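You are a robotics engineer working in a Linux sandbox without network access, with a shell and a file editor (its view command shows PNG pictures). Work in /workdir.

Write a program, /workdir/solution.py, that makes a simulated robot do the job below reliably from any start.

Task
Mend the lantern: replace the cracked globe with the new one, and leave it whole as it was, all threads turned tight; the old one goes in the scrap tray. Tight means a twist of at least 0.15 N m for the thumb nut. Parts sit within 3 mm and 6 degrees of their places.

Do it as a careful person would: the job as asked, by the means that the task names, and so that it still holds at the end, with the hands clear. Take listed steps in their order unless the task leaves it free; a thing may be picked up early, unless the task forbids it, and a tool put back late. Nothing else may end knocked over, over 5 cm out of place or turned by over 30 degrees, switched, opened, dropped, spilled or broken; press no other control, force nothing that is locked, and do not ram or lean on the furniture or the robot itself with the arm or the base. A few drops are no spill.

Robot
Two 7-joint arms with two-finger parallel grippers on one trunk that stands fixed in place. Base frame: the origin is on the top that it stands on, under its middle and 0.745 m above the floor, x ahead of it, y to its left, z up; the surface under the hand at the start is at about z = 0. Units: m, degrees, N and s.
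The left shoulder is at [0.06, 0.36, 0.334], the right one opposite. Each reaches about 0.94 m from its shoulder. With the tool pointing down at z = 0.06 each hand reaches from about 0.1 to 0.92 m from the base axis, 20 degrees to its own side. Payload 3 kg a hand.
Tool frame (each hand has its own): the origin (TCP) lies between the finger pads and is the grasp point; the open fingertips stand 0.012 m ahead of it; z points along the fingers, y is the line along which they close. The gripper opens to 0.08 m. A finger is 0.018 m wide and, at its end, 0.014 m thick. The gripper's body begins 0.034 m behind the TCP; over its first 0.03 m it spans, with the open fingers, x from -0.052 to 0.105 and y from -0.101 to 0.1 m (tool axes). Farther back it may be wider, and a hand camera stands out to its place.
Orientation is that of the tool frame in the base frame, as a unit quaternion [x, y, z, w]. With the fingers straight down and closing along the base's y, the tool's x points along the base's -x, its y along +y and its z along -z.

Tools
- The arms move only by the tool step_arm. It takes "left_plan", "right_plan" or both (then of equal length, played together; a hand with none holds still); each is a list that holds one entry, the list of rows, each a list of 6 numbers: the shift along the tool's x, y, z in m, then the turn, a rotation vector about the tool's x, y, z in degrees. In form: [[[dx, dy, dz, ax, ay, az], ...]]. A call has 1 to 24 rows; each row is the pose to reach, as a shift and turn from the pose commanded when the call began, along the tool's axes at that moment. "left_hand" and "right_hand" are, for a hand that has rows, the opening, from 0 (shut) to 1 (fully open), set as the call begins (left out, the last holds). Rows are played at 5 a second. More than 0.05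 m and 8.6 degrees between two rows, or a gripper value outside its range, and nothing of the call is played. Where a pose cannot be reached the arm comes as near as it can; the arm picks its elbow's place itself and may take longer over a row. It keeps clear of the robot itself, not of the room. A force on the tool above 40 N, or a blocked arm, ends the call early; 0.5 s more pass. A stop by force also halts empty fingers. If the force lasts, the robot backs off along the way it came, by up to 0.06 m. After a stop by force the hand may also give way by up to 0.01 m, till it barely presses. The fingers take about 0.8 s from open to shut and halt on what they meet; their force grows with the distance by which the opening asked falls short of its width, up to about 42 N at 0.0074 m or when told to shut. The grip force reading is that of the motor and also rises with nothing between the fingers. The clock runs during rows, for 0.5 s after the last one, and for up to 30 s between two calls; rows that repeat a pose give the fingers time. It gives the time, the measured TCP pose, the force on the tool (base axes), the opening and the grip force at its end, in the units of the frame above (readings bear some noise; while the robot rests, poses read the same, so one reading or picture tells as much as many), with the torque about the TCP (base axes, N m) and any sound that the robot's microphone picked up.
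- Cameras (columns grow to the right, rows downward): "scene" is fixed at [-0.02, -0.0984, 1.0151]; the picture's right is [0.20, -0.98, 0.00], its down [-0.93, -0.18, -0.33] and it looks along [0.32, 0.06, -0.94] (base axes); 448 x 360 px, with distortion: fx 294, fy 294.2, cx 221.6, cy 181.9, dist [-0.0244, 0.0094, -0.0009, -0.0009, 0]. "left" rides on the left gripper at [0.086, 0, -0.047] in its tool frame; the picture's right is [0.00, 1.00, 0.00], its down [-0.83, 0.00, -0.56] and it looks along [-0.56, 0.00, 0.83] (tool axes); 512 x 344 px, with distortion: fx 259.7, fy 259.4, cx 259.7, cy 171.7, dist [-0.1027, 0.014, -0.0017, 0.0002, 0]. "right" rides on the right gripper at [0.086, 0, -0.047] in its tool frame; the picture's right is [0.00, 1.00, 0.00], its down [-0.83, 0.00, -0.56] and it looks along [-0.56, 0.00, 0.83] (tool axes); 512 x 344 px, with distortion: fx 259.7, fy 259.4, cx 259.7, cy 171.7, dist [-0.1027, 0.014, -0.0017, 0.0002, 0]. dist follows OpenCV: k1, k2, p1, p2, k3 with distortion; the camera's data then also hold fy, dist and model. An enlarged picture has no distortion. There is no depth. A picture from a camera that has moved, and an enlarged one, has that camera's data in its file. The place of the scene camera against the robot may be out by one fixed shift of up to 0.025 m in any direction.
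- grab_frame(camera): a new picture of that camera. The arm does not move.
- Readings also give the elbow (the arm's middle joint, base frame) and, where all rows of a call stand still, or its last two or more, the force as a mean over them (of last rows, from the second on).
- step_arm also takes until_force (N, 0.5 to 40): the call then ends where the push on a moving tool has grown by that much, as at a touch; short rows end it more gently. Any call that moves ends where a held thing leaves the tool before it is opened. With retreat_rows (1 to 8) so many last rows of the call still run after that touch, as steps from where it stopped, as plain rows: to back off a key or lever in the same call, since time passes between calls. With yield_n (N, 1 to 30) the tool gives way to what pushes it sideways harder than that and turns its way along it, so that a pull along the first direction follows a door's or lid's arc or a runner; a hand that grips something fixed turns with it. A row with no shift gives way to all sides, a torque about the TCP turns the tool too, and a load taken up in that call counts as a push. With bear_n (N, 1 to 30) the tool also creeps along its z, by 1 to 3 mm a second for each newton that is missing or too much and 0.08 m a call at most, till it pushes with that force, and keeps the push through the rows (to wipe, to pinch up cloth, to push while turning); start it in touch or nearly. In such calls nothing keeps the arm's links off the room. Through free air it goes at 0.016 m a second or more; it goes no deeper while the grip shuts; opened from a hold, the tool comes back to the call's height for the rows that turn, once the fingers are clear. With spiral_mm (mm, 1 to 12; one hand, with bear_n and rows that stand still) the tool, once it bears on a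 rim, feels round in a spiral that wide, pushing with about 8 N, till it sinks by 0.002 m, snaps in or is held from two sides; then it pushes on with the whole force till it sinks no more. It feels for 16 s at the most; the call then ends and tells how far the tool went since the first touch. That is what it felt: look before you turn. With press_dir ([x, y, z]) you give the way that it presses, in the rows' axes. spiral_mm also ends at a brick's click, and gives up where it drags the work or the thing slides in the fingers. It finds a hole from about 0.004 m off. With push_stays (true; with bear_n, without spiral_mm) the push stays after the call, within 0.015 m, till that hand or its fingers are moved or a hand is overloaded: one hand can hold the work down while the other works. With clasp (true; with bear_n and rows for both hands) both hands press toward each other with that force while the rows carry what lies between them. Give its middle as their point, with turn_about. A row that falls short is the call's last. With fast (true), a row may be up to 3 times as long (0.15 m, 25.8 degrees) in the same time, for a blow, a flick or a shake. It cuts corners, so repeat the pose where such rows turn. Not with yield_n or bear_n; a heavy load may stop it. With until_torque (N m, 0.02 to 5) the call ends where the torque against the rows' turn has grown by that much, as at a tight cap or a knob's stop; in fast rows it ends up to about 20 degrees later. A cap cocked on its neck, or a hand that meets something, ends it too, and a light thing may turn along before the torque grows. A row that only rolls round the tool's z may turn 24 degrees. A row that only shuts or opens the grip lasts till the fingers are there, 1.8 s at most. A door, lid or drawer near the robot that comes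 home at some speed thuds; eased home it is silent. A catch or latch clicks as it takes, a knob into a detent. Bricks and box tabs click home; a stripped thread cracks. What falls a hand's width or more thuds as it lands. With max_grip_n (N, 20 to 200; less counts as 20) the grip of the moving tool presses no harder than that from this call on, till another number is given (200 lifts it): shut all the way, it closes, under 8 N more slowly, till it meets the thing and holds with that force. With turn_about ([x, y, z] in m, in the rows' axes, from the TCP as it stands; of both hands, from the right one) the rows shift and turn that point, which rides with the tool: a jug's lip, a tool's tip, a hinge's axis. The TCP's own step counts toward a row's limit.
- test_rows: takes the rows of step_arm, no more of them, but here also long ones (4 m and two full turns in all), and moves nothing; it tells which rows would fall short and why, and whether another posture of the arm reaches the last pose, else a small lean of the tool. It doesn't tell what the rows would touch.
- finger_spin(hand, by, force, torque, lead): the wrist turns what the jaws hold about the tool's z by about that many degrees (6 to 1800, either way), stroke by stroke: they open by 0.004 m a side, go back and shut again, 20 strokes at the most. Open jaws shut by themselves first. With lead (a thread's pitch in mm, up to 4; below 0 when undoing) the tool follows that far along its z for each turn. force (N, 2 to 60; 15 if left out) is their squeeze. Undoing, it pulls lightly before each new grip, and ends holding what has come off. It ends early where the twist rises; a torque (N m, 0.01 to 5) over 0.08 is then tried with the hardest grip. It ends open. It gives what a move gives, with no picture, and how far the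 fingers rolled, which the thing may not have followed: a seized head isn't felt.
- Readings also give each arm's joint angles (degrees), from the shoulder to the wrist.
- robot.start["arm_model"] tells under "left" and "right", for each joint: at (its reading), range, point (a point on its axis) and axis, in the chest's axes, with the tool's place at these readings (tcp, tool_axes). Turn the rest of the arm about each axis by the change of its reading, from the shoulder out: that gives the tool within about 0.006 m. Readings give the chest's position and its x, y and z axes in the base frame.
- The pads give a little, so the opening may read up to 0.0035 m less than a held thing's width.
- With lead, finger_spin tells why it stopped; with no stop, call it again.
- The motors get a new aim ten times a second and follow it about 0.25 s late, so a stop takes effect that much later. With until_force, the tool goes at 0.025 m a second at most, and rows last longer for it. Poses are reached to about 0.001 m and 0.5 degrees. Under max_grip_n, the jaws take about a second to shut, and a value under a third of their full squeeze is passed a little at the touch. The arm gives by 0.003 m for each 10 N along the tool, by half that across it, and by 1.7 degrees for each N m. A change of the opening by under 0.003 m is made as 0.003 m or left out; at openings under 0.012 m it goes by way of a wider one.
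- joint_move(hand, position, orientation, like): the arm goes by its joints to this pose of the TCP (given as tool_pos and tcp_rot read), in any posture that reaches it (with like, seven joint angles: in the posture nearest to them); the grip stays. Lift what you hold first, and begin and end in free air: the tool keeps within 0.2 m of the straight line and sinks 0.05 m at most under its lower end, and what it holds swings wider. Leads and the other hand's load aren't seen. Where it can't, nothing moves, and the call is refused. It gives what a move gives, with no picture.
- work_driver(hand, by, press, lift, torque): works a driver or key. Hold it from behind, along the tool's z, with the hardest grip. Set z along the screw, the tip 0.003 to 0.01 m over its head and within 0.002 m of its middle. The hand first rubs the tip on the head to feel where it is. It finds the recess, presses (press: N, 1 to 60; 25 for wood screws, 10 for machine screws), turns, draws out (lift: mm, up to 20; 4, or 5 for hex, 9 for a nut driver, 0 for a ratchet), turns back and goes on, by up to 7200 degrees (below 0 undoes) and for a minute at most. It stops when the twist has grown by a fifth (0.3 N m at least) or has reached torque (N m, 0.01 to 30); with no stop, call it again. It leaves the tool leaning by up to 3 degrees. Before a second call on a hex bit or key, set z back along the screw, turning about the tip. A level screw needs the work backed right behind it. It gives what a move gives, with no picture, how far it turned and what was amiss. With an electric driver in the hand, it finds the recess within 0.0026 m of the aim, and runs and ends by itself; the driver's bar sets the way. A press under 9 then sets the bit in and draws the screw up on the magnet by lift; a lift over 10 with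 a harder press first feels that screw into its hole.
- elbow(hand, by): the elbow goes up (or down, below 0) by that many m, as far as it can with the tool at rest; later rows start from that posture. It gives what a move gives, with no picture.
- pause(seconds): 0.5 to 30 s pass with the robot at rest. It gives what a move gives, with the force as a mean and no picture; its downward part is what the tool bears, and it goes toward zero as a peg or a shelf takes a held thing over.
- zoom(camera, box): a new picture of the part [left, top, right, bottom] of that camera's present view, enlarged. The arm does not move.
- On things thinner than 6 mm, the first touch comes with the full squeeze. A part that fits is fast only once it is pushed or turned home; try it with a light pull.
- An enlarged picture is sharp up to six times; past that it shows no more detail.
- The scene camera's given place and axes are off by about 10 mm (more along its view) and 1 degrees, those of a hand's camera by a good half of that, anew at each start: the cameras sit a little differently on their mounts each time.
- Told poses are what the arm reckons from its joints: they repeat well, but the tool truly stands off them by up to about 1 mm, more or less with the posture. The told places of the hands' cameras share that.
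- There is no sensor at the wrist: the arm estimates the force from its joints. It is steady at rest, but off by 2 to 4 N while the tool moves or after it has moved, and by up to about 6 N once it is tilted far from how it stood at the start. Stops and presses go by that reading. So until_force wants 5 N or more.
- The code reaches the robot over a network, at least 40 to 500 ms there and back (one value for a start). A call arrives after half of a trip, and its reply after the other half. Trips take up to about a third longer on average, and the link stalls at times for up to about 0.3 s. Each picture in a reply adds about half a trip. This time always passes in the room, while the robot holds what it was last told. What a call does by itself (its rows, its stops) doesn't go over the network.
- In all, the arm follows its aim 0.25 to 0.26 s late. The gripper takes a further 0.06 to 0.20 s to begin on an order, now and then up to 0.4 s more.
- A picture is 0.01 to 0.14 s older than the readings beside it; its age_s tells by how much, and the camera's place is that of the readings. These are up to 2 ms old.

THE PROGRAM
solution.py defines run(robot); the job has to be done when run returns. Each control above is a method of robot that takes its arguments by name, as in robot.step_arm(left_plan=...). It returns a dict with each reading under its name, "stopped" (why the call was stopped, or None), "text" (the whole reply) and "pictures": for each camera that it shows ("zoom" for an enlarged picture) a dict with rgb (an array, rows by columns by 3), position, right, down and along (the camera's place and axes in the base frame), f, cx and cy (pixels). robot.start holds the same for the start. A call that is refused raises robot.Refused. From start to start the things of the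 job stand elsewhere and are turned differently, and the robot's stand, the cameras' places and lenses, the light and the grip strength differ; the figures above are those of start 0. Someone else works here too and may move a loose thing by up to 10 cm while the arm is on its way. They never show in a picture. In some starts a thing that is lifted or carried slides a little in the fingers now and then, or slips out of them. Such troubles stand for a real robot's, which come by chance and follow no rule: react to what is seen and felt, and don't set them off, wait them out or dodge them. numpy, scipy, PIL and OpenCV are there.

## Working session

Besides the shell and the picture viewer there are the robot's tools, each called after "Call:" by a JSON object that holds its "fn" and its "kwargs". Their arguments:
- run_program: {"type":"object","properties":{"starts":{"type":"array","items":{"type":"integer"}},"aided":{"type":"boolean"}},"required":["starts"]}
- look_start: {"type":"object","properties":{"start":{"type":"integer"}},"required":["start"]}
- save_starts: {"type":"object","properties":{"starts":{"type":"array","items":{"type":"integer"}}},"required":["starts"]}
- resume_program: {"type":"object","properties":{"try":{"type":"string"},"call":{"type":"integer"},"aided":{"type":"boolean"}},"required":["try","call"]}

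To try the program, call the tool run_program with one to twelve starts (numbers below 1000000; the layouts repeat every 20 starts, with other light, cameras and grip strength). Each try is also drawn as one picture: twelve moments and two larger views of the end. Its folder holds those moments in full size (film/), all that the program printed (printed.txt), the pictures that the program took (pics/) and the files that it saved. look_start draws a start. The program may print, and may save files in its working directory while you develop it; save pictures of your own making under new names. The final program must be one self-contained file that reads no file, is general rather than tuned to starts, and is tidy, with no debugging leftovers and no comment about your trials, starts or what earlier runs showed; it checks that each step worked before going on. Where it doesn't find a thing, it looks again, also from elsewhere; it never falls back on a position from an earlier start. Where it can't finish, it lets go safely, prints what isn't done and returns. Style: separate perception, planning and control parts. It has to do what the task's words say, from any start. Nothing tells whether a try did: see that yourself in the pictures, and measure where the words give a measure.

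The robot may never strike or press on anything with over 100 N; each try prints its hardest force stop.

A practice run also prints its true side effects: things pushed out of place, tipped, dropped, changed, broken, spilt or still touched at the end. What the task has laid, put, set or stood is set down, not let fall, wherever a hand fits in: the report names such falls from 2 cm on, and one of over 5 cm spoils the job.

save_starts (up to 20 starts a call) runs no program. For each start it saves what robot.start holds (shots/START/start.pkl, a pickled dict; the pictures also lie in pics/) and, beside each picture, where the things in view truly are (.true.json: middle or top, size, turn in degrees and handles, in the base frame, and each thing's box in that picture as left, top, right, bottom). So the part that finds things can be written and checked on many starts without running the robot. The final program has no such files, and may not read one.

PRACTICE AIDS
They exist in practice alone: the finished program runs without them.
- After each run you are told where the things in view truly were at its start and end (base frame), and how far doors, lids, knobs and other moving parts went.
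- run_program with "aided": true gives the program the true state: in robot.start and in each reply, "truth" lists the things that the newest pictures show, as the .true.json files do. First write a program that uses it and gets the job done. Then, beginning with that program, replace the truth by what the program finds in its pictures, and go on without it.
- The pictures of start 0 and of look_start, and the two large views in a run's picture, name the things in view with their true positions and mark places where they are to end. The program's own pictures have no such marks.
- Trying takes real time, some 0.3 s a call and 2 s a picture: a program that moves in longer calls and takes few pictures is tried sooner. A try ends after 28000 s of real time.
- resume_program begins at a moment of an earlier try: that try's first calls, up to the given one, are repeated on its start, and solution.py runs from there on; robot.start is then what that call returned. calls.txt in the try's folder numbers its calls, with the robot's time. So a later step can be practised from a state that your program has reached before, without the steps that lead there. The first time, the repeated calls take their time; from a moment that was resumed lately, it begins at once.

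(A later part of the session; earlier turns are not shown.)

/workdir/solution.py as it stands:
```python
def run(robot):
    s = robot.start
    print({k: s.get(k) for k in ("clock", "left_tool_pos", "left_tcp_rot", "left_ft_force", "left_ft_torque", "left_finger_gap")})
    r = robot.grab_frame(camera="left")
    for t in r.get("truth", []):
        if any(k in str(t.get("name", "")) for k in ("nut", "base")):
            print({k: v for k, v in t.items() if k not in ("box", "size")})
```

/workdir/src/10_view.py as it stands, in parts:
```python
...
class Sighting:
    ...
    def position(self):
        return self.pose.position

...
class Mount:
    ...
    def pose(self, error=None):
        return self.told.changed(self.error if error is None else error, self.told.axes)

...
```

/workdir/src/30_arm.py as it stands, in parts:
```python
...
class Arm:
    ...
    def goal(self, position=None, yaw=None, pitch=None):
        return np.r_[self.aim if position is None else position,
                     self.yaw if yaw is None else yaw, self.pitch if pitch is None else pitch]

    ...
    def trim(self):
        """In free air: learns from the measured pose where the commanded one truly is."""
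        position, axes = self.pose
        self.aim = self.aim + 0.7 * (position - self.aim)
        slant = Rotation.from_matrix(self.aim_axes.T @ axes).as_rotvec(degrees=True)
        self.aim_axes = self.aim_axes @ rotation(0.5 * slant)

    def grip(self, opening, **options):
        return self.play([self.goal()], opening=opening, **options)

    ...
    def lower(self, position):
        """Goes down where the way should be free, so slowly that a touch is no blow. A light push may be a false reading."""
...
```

Call:
{"fn": "resume_program", "kwargs": {"try": "028_start219", "call": 296, "aided": true}}

```text
start 219: the program ran to its end; ended at 540 s after 1 calls; force stops 0; side effects: lantern nut1 is still touched; picture: runs/033_start219/film.png
truly, at the start (base frame, m): lantern base middle [0.235, -0.069, 0.071], turned -80.0 degrees; new globe middle [0.245, 0.117, 0.042], turned 27.0 degrees; lantern hood middle [0.235, -0.069, 0.143], turned -80.0 degrees; thumb nut middle [0.227, -0.022, 0.139], turned -80.0 degrees; thumb nut middle [0.243, -0.116, 0.139], turned -80.0 degrees; cracked globe middle [0.235, -0.069, 0.09], turned -80.0 degrees; scrap tray top [0.31, -0.263, 0.004], turned -103.0 degrees; leaflet middle [0.586, -0.136, 0.133], turned -86.0 degrees; scrap tray middle [0.31, -0.263, 0.015], turned -103.0 degrees; small tier middle [0.33, -0.57, 0.013], turned -93.0 degrees; parts tray middle [0.273, 0.191, 0.008], turned -82.0 degrees; folded red shorts middle [0.846, 0.257, 0.024], turned 91.0 degrees
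truly, at the end (base frame, m): lantern base middle [0.237, -0.073, 0.071], turned -72.0 degrees; lantern hood middle [0.238, -0.073, 0.143], turned -72.0 degrees; thumb nut middle [0.222, -0.027, 0.154], turned -160.0 degrees; thumb nut middle [0.35, 0.207, 0.011], turned 76.0 degrees; cracked globe middle [0.238, -0.073, 0.09], turned -72.0 degrees; scrap tray top [0.31, -0.263, 0.004], turned -103.0 degrees; parts tray middle [0.273, 0.19, 0.008], turned -82.0 degrees; scrap tray middle [0.31, -0.263, 0.015], turned -103.0 degrees; leaflet middle [0.586, -0.136, 0.133], turned -86.0 degrees; small tier middle [0.33, -0.57, 0.013], turned -93.0 degrees
{'clock': 539.1, 'left_tool_pos': [0.223, -0.0274, 0.1619], 'left_tcp_rot': [0.582, 0.813, 0.001, 0.0], 'left_ft_force': [0.1, -0.2, -2.9], 'left_ft_torque': [0.03, 0.06, -0.03], 'left_finger_gap': 0.024}
{'name': 'lantern base', 'centre': [0.237, -0.073, 0.071], 'yaw': -72.0, 'tilt': 0, 'foot_top_z': [0.0, 0.141]}
{'name': 'thumb nut', 'centre': [0.223, -0.027, 0.154], 'yaw': -160.0, 'tilt': 0, 'foot_top_z': [0.147, 0.161]}
{'name': 'thumb nut', 'centre': [0.35, 0.207, 0.011], 'yaw': 76.0, 'tilt': 0, 'foot_top_z': [0.004, 0.018]}
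```

Call:
{"fn": "resume_program", "kwargs": {"try": "028_start219", "call": 281, "aided": true}}

```text
start 219: the program ran to its end; ended at 514 s after 1 calls; force stops 0; side effects: none; picture: runs/034_start219/film.png
truly, at the start (base frame, m): lantern base middle [0.235, -0.069, 0.071], turned -80.0 degrees; new globe middle [0.245, 0.117, 0.042], turned 27.0 degrees; lantern hood middle [0.235, -0.069, 0.143], turned -80.0 degrees; thumb nut middle [0.227, -0.022, 0.139], turned -80.0 degrees; thumb nut middle [0.243, -0.116, 0.139], turned -80.0 degrees; cracked globe middle [0.235, -0.069, 0.09], turned -80.0 degrees; scrap tray top [0.31, -0.263, 0.004], turned -103.0 degrees; leaflet middle [0.586, -0.136, 0.133], turned -86.0 degrees; scrap tray middle [0.31, -0.263, 0.015], turned -103.0 degrees; small tier middle [0.33, -0.57, 0.013], turned -93.0 degrees; parts tray middle [0.273, 0.191, 0.008], turned -82.0 degrees; folded red shorts middle [0.846, 0.257, 0.024], turned 91.0 degrees
truly, at the end (base frame, m): lantern base middle [0.237, -0.073, 0.071], turned -72.0 degrees; lantern hood middle [0.238, -0.073, 0.143], turned -72.0 degrees; thumb nut middle [0.222, -0.027, 0.145], turned 101.0 degrees; thumb nut middle [0.35, 0.207, 0.011], turned 76.0 degrees; cracked globe middle [0.238, -0.073, 0.09], turned -72.0 degrees; scrap tray top [0.31, -0.263, 0.004], turned -103.0 degrees; parts tray middle [0.273, 0.19, 0.008], turned -82.0 degrees; scrap tray middle [0.31, -0.263, 0.015], turned -103.0 degrees; leaflet middle [0.586, -0.136, 0.133], turned -86.0 degrees; small tier middle [0.33, -0.57, 0.013], turned -93.0 degrees
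{'clock': 513.7, 'left_tool_pos': [0.2226, -0.0273, 0.1579], 'left_tcp_rot': [0.858, 0.514, -0.003, 0.002], 'left_ft_force': [0.8, 1.0, 1.2], 'left_ft_torque': [-0.17, 0.08, 0.02], 'left_finger_gap': 0.0321}
{'name': 'lantern base', 'centre': [0.237, -0.073, 0.071], 'yaw': -72.0, 'tilt': 0, 'foot_top_z': [0.0, 0.141]}
{'name': 'thumb nut', 'centre': [0.222, -0.027, 0.145], 'yaw': 101.0, 'tilt': 0, 'foot_top_z': [0.138, 0.152]}
{'name': 'thumb nut', 'centre': [0.35, 0.207, 0.011], 'yaw': 76.0, 'tilt': 0, 'foot_top_z': [0.004, 0.018]}
```

Call:
{"fn": "resume_program", "kwargs": {"try": "028_start219", "call": 270, "aided": true}}

```text
start 219: the program ran to its end; ended at 493 s after 1 calls; force stops 0; side effects: none; picture: runs/035_start219/film.png
truly, at the start (base frame, m): lantern base middle [0.235, -0.069, 0.071], turned -80.0 degrees; new globe middle [0.245, 0.117, 0.042], turned 27.0 degrees; lantern hood middle [0.235, -0.069, 0.143], turned -80.0 degrees; thumb nut middle [0.227, -0.022, 0.139], turned -80.0 degrees; thumb nut middle [0.243, -0.116, 0.139], turned -80.0 degrees; cracked globe middle [0.235, -0.069, 0.09], turned -80.0 degrees; scrap tray top [0.31, -0.263, 0.004], turned -103.0 degrees; leaflet middle [0.586, -0.136, 0.133], turned -86.0 degrees; scrap tray middle [0.31, -0.263, 0.015], turned -103.0 degrees; small tier middle [0.33, -0.57, 0.013], turned -93.0 degrees; parts tray middle [0.273, 0.191, 0.008], turned -82.0 degrees; folded red shorts middle [0.846, 0.257, 0.024], turned 91.0 degrees
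truly, at the end (base frame, m): lantern base middle [0.237, -0.073, 0.071], turned -71.0 degrees; lantern hood middle [0.238, -0.073, 0.143], turned -71.0 degrees; thumb nut middle [0.222, -0.028, 0.145], turned -92.0 degrees; thumb nut middle [0.35, 0.207, 0.011], turned 76.0 degrees; cracked globe middle [0.238, -0.073, 0.09], turned -71.0 degrees; scrap tray top [0.31, -0.263, 0.004], turned -103.0 degrees; parts tray middle [0.273, 0.19, 0.008], turned -82.0 degrees; scrap tray middle [0.31, -0.263, 0.015], turned -103.0 degrees; leaflet middle [0.586, -0.136, 0.133], turned -86.0 degrees; small tier middle [0.33, -0.57, 0.013], turned -93.0 degrees
{'clock': 492.2, 'left_tool_pos': [0.2221, -0.028, 0.1567], 'left_tcp_rot': [0.861, 0.509, 0.001, 0.001], 'left_ft_force': [0.3, 0.4, 0.3], 'left_ft_torque': [-0.04, 0.09, -0.04], 'left_finger_gap': 0.0315}
{'name': 'lantern base', 'centre': [0.237, -0.073, 0.071], 'yaw': -71.0, 'tilt': 0, 'foot_top_z': [0.0, 0.141]}
{'name': 'thumb nut', 'centre': [0.222, -0.028, 0.145], 'yaw': -92.0, 'tilt': 0, 'foot_top_z': [0.138, 0.152]}
{'name': 'thumb nut', 'centre': [0.35, 0.207, 0.011], 'yaw': 76.0, 'tilt': 0, 'foot_top_z': [0.004, 0.018]}
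```

```bash
cd /workdir
cat build.sh; cat final.sh; cat dev/embed.py; cat src/00_head.py | sed -n 1,140p
```

```text
#!/bin/bash
# build.sh [extra files]: development build with debug hooks
cat src/*.py dev/debug.py "$@" > solution.py && python3 -m py_compile solution.py && echo built
#!/bin/bash
# final.sh: tidy build without debug hooks
python3 - <<'P'
import glob,re
parts=[''.join(l for l in open(f) if not l.rstrip().endswith('# DEBUG')).strip('\n') for f in sorted(glob.glob('src/*.py'))]
open('solution.py','w').write('\n\n\n'.join(parts)+'\n')
P
python3 -m py_compile solution.py && python3 dev/lint.py solution.py; grep -n "DBG\|debug\|log(\"\|show(\|truth\|open(" solution.py; wc -l solution.py; awk 'length>135' solution.py | wc -l
# embed.py RUN STEP -> dev/state.py ; prints the call to resume from
import sys,pickle,base64,zlib
run,name=sys.argv[1:3]
st=pickle.load(open(f'runs/{run}/cp_{name}.pkl','rb'))
calls=[l.split() for l in open(f'runs/{run}/calls.txt') if l[0].isdigit()]
print('resume',run,[c[0] for c in calls if c[3] in('step_arm','joint_move','pause') and float(c[1])<=st['clock']+0.051][-1])
open('dev/state.py','w').write(f"\nimport base64,zlib\nSTATE=pickle.loads(zlib.decompress(base64.b64decode({base64.b64encode(zlib.compress(pickle.dumps(st)))!r})))\n"+'''
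_run=run
def run(robot):
    robot.start['pictures']={n:robot.grab_frame(camera=n)['pictures'][n] for n in('left','right')}
    _run(robot)
def resumed(robot):
    st=STATE; job=Job(robot); DBG['first']=st['index']
    for a,d in zip(job.arms,st['arms']):
        for k in('aim','aim_axes','yaw','pitch','wood'): setattr(a,k,d[k])
        a.mount=Mount(Pose(*d['told'])); a.mount.error,a.mount.proven=d['error'],d['proven']
        a.held=None if d['held'] is None else job.parts[d['held']]
    job.arm=job.arms[st['arm']]; job.lantern.parts=[]; job.lantern.pose=Pose(*st['lantern']); job.scrap=st['scrap']; job.idle_turn=st.get('idle_turn',56)
    for p,d in zip(job.parts,st['parts']):
        p.rise,p.yaw,p.pose,p.in_hand=d['rise'],d['yaw'],d['pose'] and Pose(*d['pose']),d['in_hand'] and Pose(*d['in_hand'])
        if d['on']: job.lantern.parts.append(p)
        if d['seated']: job.seated[p]=d['seated']
    t=object.__new__(Table); t.survey=Survey([],None); t.even,t.stand=st['even']*0.002,st['stand']*0.002; job.table=t
    for a in job.arms: a.table=t
    return job
''')
"""Change the globe of a lantern with two arms and their hand cameras.

Parts: measures of the things, perception, planning, control, and the job itself.
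Lengths are in metres and angles in degrees, in the robot's base frame.
"""
import itertools
import math
from typing import NamedTuple

import cv2
import numpy as np
from scipy import ndimage
from scipy.optimize import least_squares
from scipy.spatial.transform import Rotation

# ======================================================================================
# Measures of the things
# ======================================================================================

POSTS = (0.048, -0.048)             # where the two posts stand, along the lantern's x axis
TANK_RADIUS, TANK_TOP, STUD_TOP = 0.06, 0.052, 0.141
NUT_RADIUS, NUT_BORE, NUT_WHEEL, NUT_HEIGHT = 0.01253, 0.00325, 0.010, 0.014
NUT_TOP = 0.146                     # top of a tight nut
THREAD_PITCH, THREAD_LENGTH = 0.001, 0.006
TIGHT = 0.15                        # N m
DOME_RADIUS, KNOB_RADIUS, HOOD_HEIGHT, HOOD_TOP = 0.034, 0.0109, 0.041, 0.163
GLOBE_RADIUS, GLOBE_BORE, GLOBE_HEIGHT, GLOBE_TOP = 0.028, 0.0246, 0.075, 0.127
SCRAP_SIZE, SCRAP_RIM, TRAY_FLOOR = np.array([0.17, 0.15]), 0.03, 0.004
STAND_TOP, STAND_LEAN = 0.265, 0.3  # of the leaflet's stand, whose face leans away from the robot

# A finger as blocks between cross sections: (tool z, half width, span outward from the pad).
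FINGER_PARTS = [[(0.013, 0.010, (-0.0005, 0.011)), (-0.009, 0.011, (-0.0005, 0.017))],
                [(-0.007, 0.011, (0.003, 0.017)), (-0.034, 0.012, (0.008, 0.028))]]

FINGERTIP, PALM = 0.012, 0.034      # ahead of the TCP and behind it

UP = np.array([0.0, 0.0, 1.0])


class Trouble(Exception):
    """A step did not work."""


class Slip(Trouble):
    """A part has left the fingers."""


def at(xy, z):
    return np.array([xy[0], xy[1], z], float)


def heading(angle):
    return np.array([math.cos(math.radians(angle)), math.sin(math.radians(angle))])


def bearing(vector):
    return math.degrees(math.atan2(vector[1], vector[0]))


def length(vector):
    return float(np.linalg.norm(vector))


def limited(vector, most):
    return vector * min(1.0, most / (length(vector) + 1e-12))


def wrap(angle, period=360.0):
    return (angle + period / 2) % period - period / 2


def rotation(vector):
    return Rotation.from_rotvec(vector, degrees=True).as_matrix()


def tool_axes(yaw, pitch=0.0):
    """Fingers down. At yaw 0 the camera rides on the -x side; pitch swings the fingers to that side."""
    return rotation([0, 0, yaw]) @ np.diag([-1.0, 1.0, -1.0]) @ rotation([0, pitch, 0])


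class Pose(NamedTuple):
    position: np.ndarray
    axes: np.ndarray

    def __matmul__(self, other):
        return Pose(self.carry(other.position), self.axes @ other.axes)

    def carry(self, points):
        return self.position + np.asarray(points) @ self.axes.T

    def inverse(self):
        return Pose(-self.position @ self.axes, self.axes.T)

    def changed(self, change, frame):
        """Shifted along the axes of a frame, and turned about them."""
        return Pose(self.position + frame @ change[:3], rotation(frame @ change[3:]) @ self.axes)

    @property
    def yaw(self):
        return bearing(self.axes[:, 0])

    @property
    def tilt(self):
        return math.degrees(math.acos(min(1.0, self.axes[2, 2])))


def upright(position, yaw=0.0):
    return Pose(np.array(position, float), rotation([0, 0, yaw]))


def circle(centre, radius):
    return centre + radius * np.array([at(heading(angle), 0) for angle in range(0, 360, 15)])
```

```bash
cd /workdir; cat src/10_view.py; cat src/12_shapes.py
```

```text
# ======================================================================================
# Perception
# ======================================================================================

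class View:
    """One picture with the place of its camera, which rides on a tool (the carrier) whose fingers are gap apart."""

    def __init__(self, picture, carrier, mount, gap):
        self.rgb = np.asarray(picture["rgb"], np.float32)
        self.height, self.width = self.rgb.shape[:2]
        self.focal = np.array([picture["f"], picture.get("fy", picture["f"])], float)
        self.middle = np.array([picture["cx"], picture["cy"]], float)
        self.dist = np.array(picture.get("dist", np.zeros(5)), float)
        self.carrier = carrier
        self.smooth = cv2.GaussianBlur(self.rgb, (0, 0), 0.7)
        self.place(mount)
        self.clear = np.ones((self.height, self.width), np.uint8)
        for side in (-1, 1):
            for part in FINGER_PARTS:
                corners = [[x * half, side * (gap / 2 + y), z] for z, half, ys in part for x in (-1, 1) for y in ys]
                self.block(carrier.carry(corners))

    def block(self, corners):
        """Leaves out the part of the picture that a convex thing covers."""
        cv2.fillConvexPoly(self.clear, cv2.convexHull(self.project(corners).round().astype(np.int32)), 0)

    def place(self, mount):
        self.origin, self.axes = self.carrier @ mount

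    def project(self, points):
        local = (np.asarray(points) - self.origin) @ self.axes
        flat = np.clip(local[..., :2] / np.maximum(local[..., 2:], 1e-3), -1.7, 1.7)
        x, y = flat[..., 0], flat[..., 1]
        k1, k2, p1, p2, k3 = self.dist
        r2 = x * x + y * y
        gain = 1 + r2 * (k1 + r2 * (k2 + r2 * k3))
        bent = np.stack([x * gain + 2 * p1 * x * y + p2 * (r2 + 2 * x * x),
                         y * gain + p1 * (r2 + 2 * y * y) + 2 * p2 * x * y], -1)
        return self.middle + self.focal * bent

    def holds(self, pixels, margin=2):
        u, v = pixels[..., 0], pixels[..., 1]
        inside = (u > margin) & (u < self.width - 1 - margin) & (v > margin) & (v < self.height - 1 - margin)
        return inside & (self.clear[np.where(inside, v, 0).astype(int), np.where(inside, u, 0).astype(int)] > 0)

    def sample(self, pixels, image=None):
        pixels = pixels.astype(np.float32)
        return cv2.remap(self.rgb if image is None else image, pixels[..., 0], pixels[..., 1],
                         cv2.INTER_LINEAR, borderMode=cv2.BORDER_REPLICATE)

    def pixel_size(self, point):
        return float((point - self.origin) @ self.axes[:, 2] / self.focal[0])


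def edge_field(rgb, seen):
    """Edges as (cos, sin) of twice their normal's angle; the length is near 1 at clear edges of any contrast."""
    logs = cv2.GaussianBlur(np.log(rgb + 12), (0, 0), 0.9)
    gx, gy = cv2.Sobel(logs, cv2.CV_32F, 1, 0) / 8, cv2.Sobel(logs, cv2.CV_32F, 0, 1) / 8
    weight = cv2.erode(seen.astype(np.uint8), np.ones((5, 5), np.uint8)) / ((gx * gx + gy * gy).sum(-1) + 0.0015)
    return np.dstack([(gx * gx - gy * gy).sum(-1) * weight, (2 * gx * gy).sum(-1) * weight])


class Plan:
    """A view redrawn as from straight above, true to scale for all that lies at height z."""

    def __init__(self, view, xy, z, reach, cell):
        steps = np.arange(-round(reach / cell), round(reach / cell) + 1) * cell
        self.cell = cell
        self.points = np.stack(np.broadcast_arrays(xy[0] + steps[None, :], xy[1] + steps[:, None], z), -1)
        pixels = view.project(self.points)
        blur = 0.4 * cell / max(view.pixel_size(at(xy, z)), 1e-5)
        self.rgb = view.sample(pixels, cv2.GaussianBlur(view.rgb, (0, 0), min(blur, 6)) if blur > 0.6 else None)
        self.seen = view.holds(pixels)
        self.edges = edge_field(self.rgb, self.seen)

    def ring_score(self, radius):
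        """For each cell, how well edges follow a circle round it: about 0.8 for a whole clean one."""
        radius = radius / self.cell
        y, x = np.mgrid[-int(radius + 3):int(radius + 3) + 1, -int(radius + 3):int(radius + 3) + 1].astype(np.float32)
        distance = np.hypot(x, y) + 1e-6
        kernel = np.exp(-0.5 * ((distance - radius) / 0.7) ** 2)
        kernel /= kernel.sum() * distance ** 2
        return (cv2.filter2D(self.edges[..., 0], -1, kernel * (x * x - y * y), borderType=cv2.BORDER_CONSTANT)
                + cv2.filter2D(self.edges[..., 1], -1, kernel * 2 * x * y, borderType=cv2.BORDER_CONSTANT))

    def peaks(self, score, count=1, apart=0.01):
        """The best places of a score map, as (score, point)."""
        size = 2 * int(apart / self.cell / 2) + 1
        rows, columns = np.nonzero(score >= ndimage.maximum_filter(score, max(size, 3)))
        order = np.argsort(-score[rows, columns])[:count]
        return [(float(score[rows[i], columns[i]]), self.points[rows[i], columns[i]].copy()) for i in order]


class Shape:
    """A rigid thing in its own frame.

    rings: level circular edges (x, z, radius), or arcs (x, z, radius, from, to).
    bodies: turned parts (x, [(z, radius), ...]), which hide what lies behind them and show their outlines.
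    lines: straight edges (start, end).
    """

    def __init__(self, rings=(), bodies=(), lines=(), spacing=0.001):
        self.rings, self.profiles, points, tangents = list(rings), list(bodies), [], []
        for x, z, radius, *arc in rings:
            first, last = np.radians(arc or (0, 360))
            angles = np.linspace(first, last, round((last - first) * np.clip(radius / spacing, 4, 20)), endpoint=False)
            points.append(np.c_[x + radius * np.cos(angles), radius * np.sin(angles), 0 * angles + z])
            tangents.append(np.c_[-np.sin(angles), np.cos(angles), 0 * angles])
        for start, end in np.array(lines):
            points.append(np.linspace(start, end, round(length(end - start) / spacing)))
            tangents.append(0 * points[-1] + (end - start) / length(end - start))
        self.points, self.tangents = np.concatenate(points), np.concatenate(tangents)
        self.bodies = [(np.array([x, 0, 0]), *np.array(profile).T) for x, profile in bodies]
        self.spacing = spacing

    def outline(self, eye):
        """Points and tangents of the edges that an eye at this place faces."""
        points, tangents = [self.points], [self.tangents]
        for foot, heights, radii in self.bodies:
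            z = np.arange(heights[0] + self.spacing, heights[-1] - self.spacing / 2, self.spacing)
            radius = np.interp(z, heights, radii)
            slope = (np.interp(z + 1e-5, heights, radii) - radius) / 1e-5
            cosine = (radius + slope * (eye[2] - z)) / (length((eye - foot)[:2]) + 1e-9)
            z, radius, slope, cosine = (values[np.abs(cosine) < 0.95] for values in (z, radius, slope, cosine))
            for side in (-1, 1):
                angles = math.radians(bearing(eye - foot)) + side * np.arccos(cosine)
                points.append(foot + np.c_[radius * np.cos(angles), radius * np.sin(angles), z])
                along = np.cross(np.c_[np.cos(angles), np.sin(angles), -slope], eye - points[-1])
                tangents.append(along / np.linalg.norm(along, axis=1, keepdims=True))
        return np.concatenate(points), np.concatenate(tangents)

    def hides(self, points, eye, margin=-0.0004):
        """Which of the points lie behind one of the bodies."""
        hidden = np.zeros(len(points), bool)
        for foot, heights, radii in self.bodies:
            z = np.linspace(heights[0] + 0.0003, heights[-1] - 0.0003, 3 + round((heights[-1] - heights[0]) / 0.003))
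            part = (z - points[:, 2:]) / (eye[2] - points[:, 2:])
            crossing = (points - foot)[:, None, :2] + part[..., None] * (eye - points)[:, None, :2]
            hidden |= ((np.linalg.norm(crossing, axis=-1) < np.interp(z, heights, radii) + margin) & (part > 0)).any(1)
        return hidden


class Sighting:
    """A shape's pose, fitted to the edges in one view.

    spread: how far the pose may be out, as shifts along and turns about the axes of frame.
    covers: things (shape, pose in this shape's frame) that hide parts of it.
    """

    def __init__(self, view, shape, pose, spread, frame=np.eye(3), covers=()):
        self.view, self.shape, self.pose, self.frame, self.covers = view, shape, pose, frame, covers
        self.spread, self.support = np.array(spread, float), 0.0

    @property
    def position(self):
        return self.pose.position

    @property
    def good(self):
        return self.support > 0.55

    @property
    def distinct(self):
        """Whether its edges stand out from the picture's grain."""
        view = self.view
        before, after = (view.sample((self.edges + side * self.normals)[None], view.smooth) for side in (-1, 1))
        steps = [np.median(np.linalg.norm(step, axis=-1)) for step in (after - before, view.smooth[:, 2:] - view.smooth[:, :-2])]
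        return steps[0] > 3 * steps[1]

    def outline(self, pose):
        """The points of the shape's visible edges, in its own frame, with their normals in the picture."""
        eye = pose.inverse().carry(self.view.origin)
        points, tangents = self.shape.outline(eye)
        hidden = self.shape.hides(points, eye)
        for shape, place in self.covers:
            inverse = place.inverse()
            hidden |= shape.hides(inverse.carry(points), inverse.carry(eye), 0.0012)
        points, tangents = points[~hidden], tangents[~hidden]
        along = self.view.project(pose.carry(points + 1e-4 * tangents)) - self.view.project(pose.carry(points))
        return points, along[:, ::-1] * [1, -1] / (np.linalg.norm(along, axis=1, keepdims=True) + 1e-9)

    def search(self, reach, steps):
        """Tries all changes of the pose on a grid, and keeps the one whose outline lies best on edges."""
        view = self.view
        ranges = [step * np.arange(-round(far / step), round(far / step) + 1) for far, step in zip(reach, steps)]
        shifts = np.array(list(itertools.product(*ranges[:3]))) @ self.frame.T
        blur = max(0.5, 0.35 * steps[0] / view.pixel_size(self.position))
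        field = cv2.GaussianBlur(edge_field(view.rgb, view.clear), (0, 0), blur)
        field[[0, -1]] = field[:, [0, -1]] = 0
        found = []
        for turn in itertools.product(*ranges[3:]):
            pose = self.pose.changed(np.r_[0, 0, 0, turn], self.frame)
            points, normals = self.outline(pose)
            every = 1 + len(points) // 200
            points, (nx, ny) = points[::every], normals[::every].T
            edges = view.sample(view.project(pose.carry(points) + shifts[:, None]), field)
            scores = (edges * np.c_[nx * nx - ny * ny, 2 * nx * ny]).sum(-1).mean(-1)
            found.append((scores.max(), Pose(pose.position + shifts[scores.argmax()], pose.axes)))
        self.pose = max(found, key=lambda item: item[0])[1]
        return self

    def home_in(self, reach, rise, turn):
        """Searches on finer and finer grids of place, height and yaw."""
        finest = max(1.5 * self.view.pixel_size(self.position), 0.0006)
        step = None
        while step != finest:
            step = max(finest, reach / 10)
            angle = math.degrees(step / POSTS[0])
            self.search((reach, reach, rise, 0, 0, turn), (step, step, 2.5 * step, 1, 1, angle))
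            reach, rise, turn = 2 * step, min(rise, 2.5 * step), min(turn, 2 * angle)

    def match(self, span):
        """Pairs each point of the outline with the best edge within span pixels. Returns how many are in view."""
        points, normals = self.outline(self.pose)
        pixels = self.view.project(self.pose.carry(points))
        seen = self.view.holds(pixels, span + 1)
        if seen.sum() < 20:
            self.points, self.normals, self.edges = points[:0], normals[:0], pixels[:0]
            return 0
        points, normals, pixels = points[seen], normals[seen], pixels[seen]
        steps = np.arange(-span - 1.5, span + 1.51, 0.25)
        profile = self.view.sample(pixels[:, None] + normals[:, None] * steps[None, :, None], self.view.smooth)
        slope = 4 * np.linalg.norm(ndimage.gaussian_filter1d(profile, 2.0, axis=1, order=1, mode="nearest"), axis=-1)
        slope, steps = slope[:, 6:-6], steps[6:-6]
        before, peak, after = slope[:, :-2], slope[:, 1:-1], slope[:, 2:]
        merit = peak * ((peak > before) & (peak >= after) & (peak > 1.5)) * np.exp(-(steps[1:-1] / span) ** 2)
        best = np.arange(len(points)), merit.argmax(1)
        shift = steps[1:-1][best[1]] + 0.125 * (before - after)[best] / np.minimum((before - 2 * peak + after)[best], -1e-6)
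        found = merit[best] > 0
        self.points, self.normals, self.edges = points[found], normals[found], (pixels + normals * shift[:, None])[found]
        return len(points)

    def errors(self, pose):
        """By how many pixels the outline misses its edges at a pose."""
        return ((self.view.project(pose.carry(self.points)) - self.edges) * self.normals).sum(1)

    def fit(self):
        start, change, self.support = self.pose, np.zeros(6), 0.0
        wide = [span for span in (16, 8) if span * self.view.pixel_size(self.position) < 0.0013]
        for span in wide + [4, 2.5, 1.5]:
            count = self.match(span)
            if len(self.points) < 20:
                return self
            for _ in range(4):
                errors = self.errors(start.changed(change * self.spread, self.frame))
                slopes = np.stack([self.errors(start.changed((change + nudge) * self.spread, self.frame)) - errors
                                   for nudge in 0.01 * np.eye(6)], 1) / 0.01
                weighted = slopes.T / (1 + (errors / (0.2 * span)) ** 2)
                change -= np.linalg.solve(weighted @ slopes + np.eye(6), weighted @ errors + change)
            self.pose = start.changed(change * self.spread, self.frame)
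        self.support = float(np.sum(np.abs(self.errors(self.pose)) < 0.7) / count)
        return self


class Mount:
    """How a hand camera truly sits on its tool."""

    SPREAD = np.array([0.006, 0.006, 0.01, 0.6, 0.6, 0.6])

    def __init__(self, told):
        self.told, self.error, self.proven = told, np.zeros(6), False

    def pose(self, error=None):
        return self.told.changed(self.error if error is None else error, self.told.axes)

    def learn(self, sightings, guess):
        """Fits the mount to sightings of a thing that stands on the table. Returns its pose and the worst view's misfit."""
        spread = np.r_[self.SPREAD, 0.05, 0.05, 0.0001, 0.02, 0.02, 5.0]

        def misses(p):
            pose, result = guess.changed(p[6:], np.eye(3)), []
            for sighting in sightings:
                sighting.view.place(self.pose(p[:6]))
                result.append(sighting.errors(pose) * sighting.view.pixel_size(pose.position))
            return result

        def cost(p, softness):
            return np.r_[softness * np.arcsinh(np.concatenate(misses(p * spread)) / softness) / 0.001, p]

        values = np.r_[self.error, np.zeros(6)] / spread
        for softness in (0.003, 0.0003):
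            values = least_squares(cost, values, args=(softness,), max_nfev=20).x
        values *= spread
        self.error = values[:6]
        return guess.changed(values[6:], np.eye(3)), max(float(np.median(np.abs(errors))) for errors in misses(values))


# A part's shape has its origin in the middle of its top, the base's in the middle of its foot.
NUT_FACE = Shape(rings=[(0, 0, NUT_RADIUS), (0, 0, NUT_BORE)], spacing=0.00065)
NUT_SHAPE = Shape(rings=NUT_FACE.rings + [(0, -NUT_WHEEL, NUT_RADIUS)],
                  bodies=[(0, [(-NUT_WHEEL, NUT_RADIUS), (0, NUT_RADIUS)])], spacing=0.00065)
GLOBE_SHAPE = Shape(rings=[(0, 0, GLOBE_BORE), (0, -0.001, GLOBE_RADIUS), (0, 0.001 - GLOBE_HEIGHT, GLOBE_RADIUS)],
                    bodies=[(0, [(0.001 - GLOBE_HEIGHT, GLOBE_RADIUS), (-0.001, GLOBE_RADIUS)])], spacing=0.0015)
HOOD_SHAPE = Shape(
    rings=[(x, z, 0.011, outward - 130, outward + 130) for x, outward in zip(POSTS, (0, 180)) for z in (-0.031, -0.036)]
    + [(x, -0.031, 0.0036) for x in POSTS] + [(0, -0.036, DOME_RADIUS, first, first + 140) for first in (20, 200)]
    + [(0, -0.002, KNOB_RADIUS), (0, 0, 0.009)],
    bodies=[(0, [(0.0203 * math.sin(angle) - 0.036, DOME_RADIUS * math.cos(angle)) for angle in np.linspace(0, 1.2, 9)]),
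            (0, [(-0.017, KNOB_RADIUS), (-0.002, KNOB_RADIUS), (0, 0.009)])]
    + [(x, [(-0.036, 0.011), (-0.031, 0.011)]) for x in POSTS],
    lines=[((x * 0.034, y, -0.031), (x * 0.04, y, -0.031)) for x in (-1, 1) for y in (-0.0089, 0.0089)])
BASE_SHAPE = Shape(
    rings=[(0, 0.0592, 0.033), (0, 0.0592, 0.0303), (0, 0.0473, 0.0595)]
    + [(x, z, radius) for x in POSTS for z, radius in ((0.127, 0.0059), (STUD_TOP, 0.002))],
    bodies=[(x, [(low, radius), (high, radius)]) for x in POSTS for low, high, radius in ((0.056, 0.127, 0.0059), (0.127, 0.1385, 0.003))])


class Kind(NamedTuple):
    """What parts of one kind share."""
    shape: Shape
    height: float
    radius: float       # of its footprint
    width: float        # between the fingers that hold it
    grip: float         # TCP over its top when it is held
    opening: float
    squeeze: float      # N
    hover: float        # over its place on the lantern while it is lined up
    round: bool


NUT = Kind(NUT_SHAPE, NUT_HEIGHT, NUT_RADIUS, 0.024, 0.001, 0.036, 200, 0.016, True)
HOOD = Kind(HOOD_SHAPE, HOOD_HEIGHT, 0.059, 0.021, -0.003, 0.04, 200, 0.03, False)
GLOBE = Kind(GLOBE_SHAPE, GLOBE_HEIGHT, GLOBE_RADIUS, 0.056, -0.011, 0.074, 20, 0.02, True)


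class Part:
    """A part of the lantern, with what is known of it."""

    def __init__(self, name, kind, material, x, top):
        self.name, self.kind, self.shape, self.material = name, kind, kind.shape, material
        self.seat = np.array([x, 0, top])   # its top's place on the lantern
        self.rise = 0.0                     # of a nut, up its thread
        self.twist = 0.0                    # the most that a nut has taken while it was tightened
        self.pose = None                    # where it stands while it is loose
        self.in_hand = None                 # its pose in the tool's frame while it is held
        self.yaw = None                     # of the tool that set it down

    def hull(self, pose, margin=0.003):
        """Points round all of it."""
        return pose.carry(np.concatenate([circle(-UP * z, self.kind.radius + margin) for z in (-0.002, self.kind.height + 0.002)]))


class Lantern:
    """The base, with the parts that are on it."""

    name = "lantern"

    def __init__(self, parts):
        self.pose, self.parts = None, list(parts)

    def place(self, part):
        return self.pose @ upright(part.seat + UP * part.rise)

    def model(self, kinds=(NUT,)):
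        """The base as one shape with the parts of some kinds; and the other parts, which have play, as covers."""
        rings, bodies, covers = list(BASE_SHAPE.rings), list(BASE_SHAPE.profiles), []
        for part in self.parts:
            x, _, top = part.seat + UP * part.rise
            if part.kind in kinds:
                rings += [(x + aside, top + z, *rest) for aside, z, *rest in part.shape.rings]
                bodies += [(x + aside, [(top + z, radius) for z, radius in profile]) for aside, profile in part.shape.profiles]
            else:
                covers.append((part.shape, upright(part.seat)))
        return Shape(rings, bodies), covers
```

```bash
cd /workdir; cat dev/debug.py; cat > dev/e11.py <<'E'

def run(robot):
    robot.start['pictures']={n:robot.grab_frame(camera=n)['pictures'][n] for n in('left','right')}
    arm=Arm(robot,'left')
    def st(tag):
        r=robot.grab_frame(camera='left')
        ts=[t for t in r.get('truth',[]) if ('nut' in t['name'] and t['centre'][2]>0.1) or 'base' in t['name']]
        print(tag,'yaw',round(arm.yaw),'z',round(arm.pose.position[2],4),'F',arm.force,'Tz',arm.twist,'gap',arm.gap,[(t['name'][-4:],t['centre'],t['yaw'],t['tilt']) for t in ts])
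    st('begin')
    arm.go(arm.goal(yaw=arm.yaw+30),turn=20,settle=1)
    arm.grip(0.0); st('grip')
    for i in range(3):
        arm.go(arm.goal(yaw=arm.yaw+5),turn=5); st('undo')
    for i in range(7):
        arm.go(arm.goal(yaw=arm.yaw-5),turn=5); st('do')
    for i in range(7):
        arm.go(arm.goal(yaw=arm.yaw+5),turn=5); st('undo')
    arm.grip(0.032); st('open')
    arm.go(arm.goal(yaw=arm.yaw),settle=1); arm.trim()
    arm.lower(arm.aim-UP*0.0045)
    arm.grip(0.0); st('grip')
    z=arm.aim
    for h in (0.003,0.006,0.009,0.003,0):
        arm.go(arm.goal(z+UP*h),step=0.003,settle=1); st('pull %.3f'%h)
    arm.grip(0.032); st('open')
E
./build.sh dev/e11.py
```

```text
import pickle, time, os, copy
np.set_printoptions(precision=4, suppress=True, linewidth=220)
DBG = dict(views=0, quiet=True, tag='', first=0, t0=time.time())
def log(*a):
    with open('log.txt','a') as f: print(*a,file=f)
def debug_move(arm, stop):
    r = arm.reply
    extra = {k: v for k, v in r.items() if k not in ('text', 'truth', 'pictures', 'clock','stopped') and not k.startswith(('left_', 'right_', 'chest', 'head pan', 'right joints', 'left joints','stopped in','stops so far')) and v is not None}
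    if DBG['quiet'] and not stop and not extra: return
    p, R = arm.pose
    log(f"  ~[{r['clock']:.1f}] {arm.name[0]} {p} yaw {arm.yaw:.0f} err {np.round((p-arm.aim)*1000,1)} F {arm.reading('ft_force')} Tz {arm.reading('ft_torque')[2]} gap {arm.gap} q7 {arm.reading('joint angles')[6]} {str(stop or '')[:110]} {extra or ''}")
def debug_view(arm, picture):
    DBG['views'] += 1
    pic = dict(picture); pic['rgb'] = cv2.imencode('.png', np.asarray(picture['rgb']))[1]
    with open('views.pkl', 'ab') as f:
        pickle.dump(dict(n=DBG['views'], tag=DBG['tag'], hand=arm.name, pic=pic, pose=tuple(arm.pose), mount=tuple(arm.mount.pose()), gap=arm.gap, clock=arm.reply['clock'], truth=arm.reply.get('truth'), wood=arm.wood), f)
def debug_sight(name,s,arm,held=None):
    log(f"  #{DBG['views']} [{arm.reply['clock']:.0f}] {name} sup {s.support:.2f} {np.round(s.position*1000,1)} yaw {s.pose.yaw:.1f} tilt {s.pose.tilt:.1f}", '' if held is None else f"in hand {np.round(held.position*1000,1)} pitch {math.degrees(math.atan2(held.axes[0,2],-held.axes[2,2])):.1f} gap {arm.gap}")
def truth(arm, *names):
    return [o for o in arm.reply.get('truth', []) if (o['name'] in names or not names) and 'centre' in o]
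def show(arm, *names):
    if 'truth' in arm.reply: log('   truth', ' | '.join(f"{o['name'][:3]+o['name'][-5:]} {o.get('centre')} {o.get('yaw')} t{o.get('tilt')}" for o in truth(arm, *(names or ('thumb nut','lantern base','lantern hood','new globe','cracked globe')))))
def debug_scores(x): log('   scores',np.round(x,2))
def debug_resume(robot):
    return resumed(robot) if 'resumed' in globals() else None
def debug_step(job,index,name):
    if index<DBG['first']: return True
    if index>=DBG.get('last',99): return True
    if job.arm:
        log('STEP',index,name,job.arm.reply['clock'],'real',round(time.time()-DBG['t0'])); show(job.arm)
        pickle.dump(dict(index=index,arm=job.arms.index(job.arm),clock=job.arm.reply['clock'],
            arms=[dict({k:getattr(a,k) for k in('aim','aim_axes','yaw','pitch','wood')},told=tuple(a.mount.told),error=a.mount.error,proven=a.mount.proven,held=job.parts.index(a.held) if a.held else None) for a in job.arms],
            parts=[dict(rise=p.rise,yaw=p.yaw,pose=p.pose and tuple(p.pose),in_hand=p.in_hand and tuple(p.in_hand),on=p in job.lantern.parts,seated=job.seated.get(p)) for p in job.parts],
            idle_turn=job.idle_turn,lantern=tuple(job.lantern.pose),scrap=job.scrap,even=np.uint8(np.minimum(job.table.even/0.002,255)),stand=np.uint8(np.minimum(job.table.stand/0.002,100))),open(f'cp_{index}.pkl','wb'))
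built
```

Call:
{"fn": "resume_program", "kwargs": {"try": "028_start219", "call": 308, "aided": true}}

```text
start 219: the program ran to its end; ended at 609 s after 58 calls; force stops 0; side effects: none; picture: runs/036_start219/film.png
truly, at the start (base frame, m): lantern base middle [0.235, -0.069, 0.071], turned -80.0 degrees; new globe middle [0.245, 0.117, 0.042], turned 27.0 degrees; lantern hood middle [0.235, -0.069, 0.143], turned -80.0 degrees; thumb nut middle [0.227, -0.022, 0.139], turned -80.0 degrees; thumb nut middle [0.243, -0.116, 0.139], turned -80.0 degrees; cracked globe middle [0.235, -0.069, 0.09], turned -80.0 degrees; scrap tray top [0.31, -0.263, 0.004], turned -103.0 degrees; leaflet middle [0.586, -0.136, 0.133], turned -86.0 degrees; scrap tray middle [0.31, -0.263, 0.015], turned -103.0 degrees; small tier middle [0.33, -0.57, 0.013], turned -93.0 degrees; parts tray middle [0.273, 0.191, 0.008], turned -82.0 degrees; folded red shorts middle [0.846, 0.257, 0.024], turned 91.0 degrees
truly, at the end (base frame, m): lantern base middle [0.24, -0.071, 0.071], turned -68.0 degrees; lantern hood middle [0.24, -0.071, 0.143], turned -68.0 degrees; thumb nut middle [0.222, -0.026, 0.145], turned -149.0 degrees; thumb nut middle [0.35, 0.207, 0.011], turned 76.0 degrees; cracked globe middle [0.241, -0.071, 0.09], turned -68.0 degrees; scrap tray top [0.31, -0.263, 0.004], turned -103.0 degrees; parts tray middle [0.273, 0.19, 0.008], turned -82.0 degrees; scrap tray middle [0.31, -0.263, 0.015], turned -103.0 degrees; leaflet middle [0.586, -0.136, 0.133], turned -86.0 degrees; small tier middle [0.33, -0.57, 0.013], turned -93.0 degrees
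[0.24, -0.072, 0.071], -68.0, 0), (' nut', [0.222, -0.027, 0.145], -180.0, 0)]
do yaw -109 z 0.1574 F [-0.5 -0.6  0.3] Tz -0.07 gap 0.0234 [('base', [0.24, -0.072, 0.071], -68.0, 0), (' nut', [0.222, -0.027, 0.145], 175.0, 0)]
undo yaw -104 z 0.1574 F [-1.1  0.   0.2] Tz -0.05 gap 0.0234 [('base', [0.24, -0.072, 0.071], -68.0, 0), (' nut', [0.222, -0.027, 0.145], -180.0, 0)]
undo yaw -99 z 0.1574 F [-2.4 -0.3  1. ] Tz -0.02 gap 0.0234 [('base', [0.24, -0.072, 0.071], -68.0, 0), (' nut', [0.222, -0.027, 0.145], -175.0, 0)]
undo yaw -94 z 0.1575 F [-1.4 -0.3  0.3] Tz 0.0 gap 0.0234 [('base', [0.24, -0.072, 0.071], -68.0, 0), (' nut', [0.222, -0.027, 0.145], -170.0, 0)]
undo yaw -89 z 0.1575 F [-1.  -0.1  1. ] Tz 0.05 gap 0.0234 [('base', [0.24, -0.072, 0.071], -68.0, 0), (' nut', [0.222, -0.027, 0.145], -165.0, 0)]
undo yaw -84 z 0.1575 F [-1.   1.6  2.1] Tz 0.02 gap 0.0234 [('base', [0.24, -0.072, 0.071], -68.0, 0), (' nut', [0.222, -0.027, 0.145], -160.0, 0)]
undo yaw -79 z 0.1575 F [-1.3  0.   1.5] Tz 0.09 gap 0.0234 [('base', [0.24, -0.072, 0.071], -68.0, 0), (' nut', [0.222, -0.027, 0.145], -155.0, 0)]
undo yaw -74 z 0.1575 F [-2.1  0.6  0.8] Tz -0.08 gap 0.0234 [('base', [0.24, -0.072, 0.071], -68.0, 0), (' nut', [0.222, -0.027, 0.145], -150.0, 0)]
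open yaw -74 z 0.1574 F [-2.1  0.6  0.8] Tz -0.07 gap 0.0324 [('base', [0.24, -0.072, 0.071], -68.0, 0), (' nut', [0.222, -0.027, 0.145], -150.0, 0)]
grip yaw -74 z 0.1531 F [-0.9  1.5  2.5] Tz -0.04 gap 0.0234 [('base', [0.24, -0.072, 0.071], -68.0, 0), (' nut', [0.222, -0.027, 0.145], -149.0, 0)]
pull 0.003 yaw -74 z 0.156 F [-0.7  0.4  0. ] Tz -0.08 gap 0.0234 [('base', [0.24, -0.072, 0.071], -68.0, 0), (' nut', [0.222, -0.027, 0.148], -149.0, 0)]
pull 0.006 yaw -74 z 0.1593 F [-0.6  1.  -0.1] Tz 0.02 gap 0.0234 [('base', [0.24, -0.072, 0.071], -68.0, 0), (' nut', [0.222, -0.027, 0.151], -149.0, 0)]
pull 0.009 yaw -74 z 0.1625 F [-0.6  0.2 -1.9] Tz 0.02 gap 0.0234 [('base', [0.24, -0.072, 0.071], -68.0, 0), (' nut', [0.222, -0.027, 0.155], -149.0, 0)]
pull 0.003 yaw -74 z 0.1563 F [-0.4  0.3  1.5] Tz -0.09 gap 0.0234 [('base', [0.24, -0.072, 0.071], -68.0, 0), (' nut', [0.222, -0.027, 0.149], -149.0, 0)]
pull 0.000 yaw -74 z 0.1534 F [-1.8  2.9  3.2] Tz -0.09 gap 0.0234 [('base', [0.24, -0.071, 0.071], -68.0, 0), (' nut', [0.222, -0.027, 0.145], -149.0, 0)]
open yaw -74 z 0.1533 F [-0.6  0.5  2.2] Tz -0.06 gap 0.0315 [('base', [0.24, -0.071, 0.071], -68.0, 0), (' nut', [0.222, -0.026, 0.145], -149.0, 0)]
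```

```bash
cd /workdir; cp proven_028.py solution.py; head -14 runs/036_start219/printed.txt
```

```text
begin yaw -119 z 0.1578 F [-1.1  0.2  1.9] Tz 0.04 gap 0.0321 [('base', [0.237, -0.072, 0.071], -72.0, 0), (' nut', [0.222, -0.026, 0.145], -160.0, 0)]
grip yaw -89 z 0.1575 F [-0.1 -0.4  0.6] Tz 0.0 gap 0.0237 [('base', [0.237, -0.072, 0.071], -72.0, 0), (' nut', [0.222, -0.026, 0.145], -160.0, 0)]
undo yaw -84 z 0.1575 F [-0.1 -1.   1. ] Tz -0.22 gap 0.0234 [('base', [0.237, -0.072, 0.071], -72.0, 0), (' nut', [0.222, -0.026, 0.145], -159.0, 0)]
undo yaw -79 z 0.1575 F [-1.1 -1.1  0.3] Tz -0.06 gap 0.0234 [('base', [0.24, -0.072, 0.071], -68.0, 0), (' nut', [0.222, -0.027, 0.145], -155.0, 0)]
undo yaw -74 z 0.1574 F [-1.9 -2.6 -0.4] Tz -0.06 gap 0.0234 [('base', [0.244, -0.072, 0.072], -63.0, 1), (' nut', [0.222, -0.027, 0.145], -150.0, 1)]
do yaw -79 z 0.1575 F [-1.6 -0.9  0.9] Tz -0.08 gap 0.0234 [('base', [0.24, -0.072, 0.071], -68.0, 0), (' nut', [0.222, -0.027, 0.145], -155.0, 0)]
do yaw -84 z 0.1575 F [-0.1 -0.1  0.6] Tz 0.03 gap 0.0234 [('base', [0.24, -0.072, 0.071], -68.0, 0), (' nut', [0.222, -0.027, 0.145], -160.0, 0)]
do yaw -89 z 0.1575 F [-0.3 -0.6  1. ] Tz -0.02 gap 0.0234 [('base', [0.24, -0.072, 0.071], -68.0, 0), (' nut', [0.222, -0.027, 0.145], -165.0, 0)]
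do yaw -94 z 0.1575 F [-1.6 -0.3  1.2] Tz -0.09 gap 0.0234 [('base', [0.24, -0.072, 0.071], -68.0, 0), (' nut', [0.222, -0.027, 0.145], -170.0, 0)]
do yaw -99 z 0.1574 F [-2.2 -1.1  0.1] Tz 0.05 gap 0.0234 [('base', [0.24, -0.072, 0.071], -68.0, 0), (' nut', [0.222, -0.027, 0.145], -175.0, 0)]
do yaw -104 z 0.1574 F [-1.1 -0.7 -0.3] Tz 0.05 gap 0.0234 [('base', [0.24, -0.072, 0.071], -68.0, 0), (' nut', [0.222, -0.027, 0.145], -180.0, 0)]
do yaw -109 z 0.1574 F [-0.5 -0.6  0.3] Tz -0.07 gap 0.0234 [('base', [0.24, -0.072, 0.071], -68.0, 0), (' nut', [0.222, -0.027, 0.145], 175.0, 0)]
undo yaw -104 z 0.1574 F [-1.1  0.   0.2] Tz -0.05 gap 0.0234 [('base', [0.24, -0.072, 0.071], -68.0, 0), (' nut', [0.222, -0.027, 0.145], -180.0, 0)]
undo yaw -99 z 0.1574 F [-2.4 -0.3  1. ] Tz -0.02 gap 0.0234 [('base', [0.24, -0.072, 0.071], -68.0, 0), (' nut', [0.222, -0.027, 0.145], -175.0, 0)]
```

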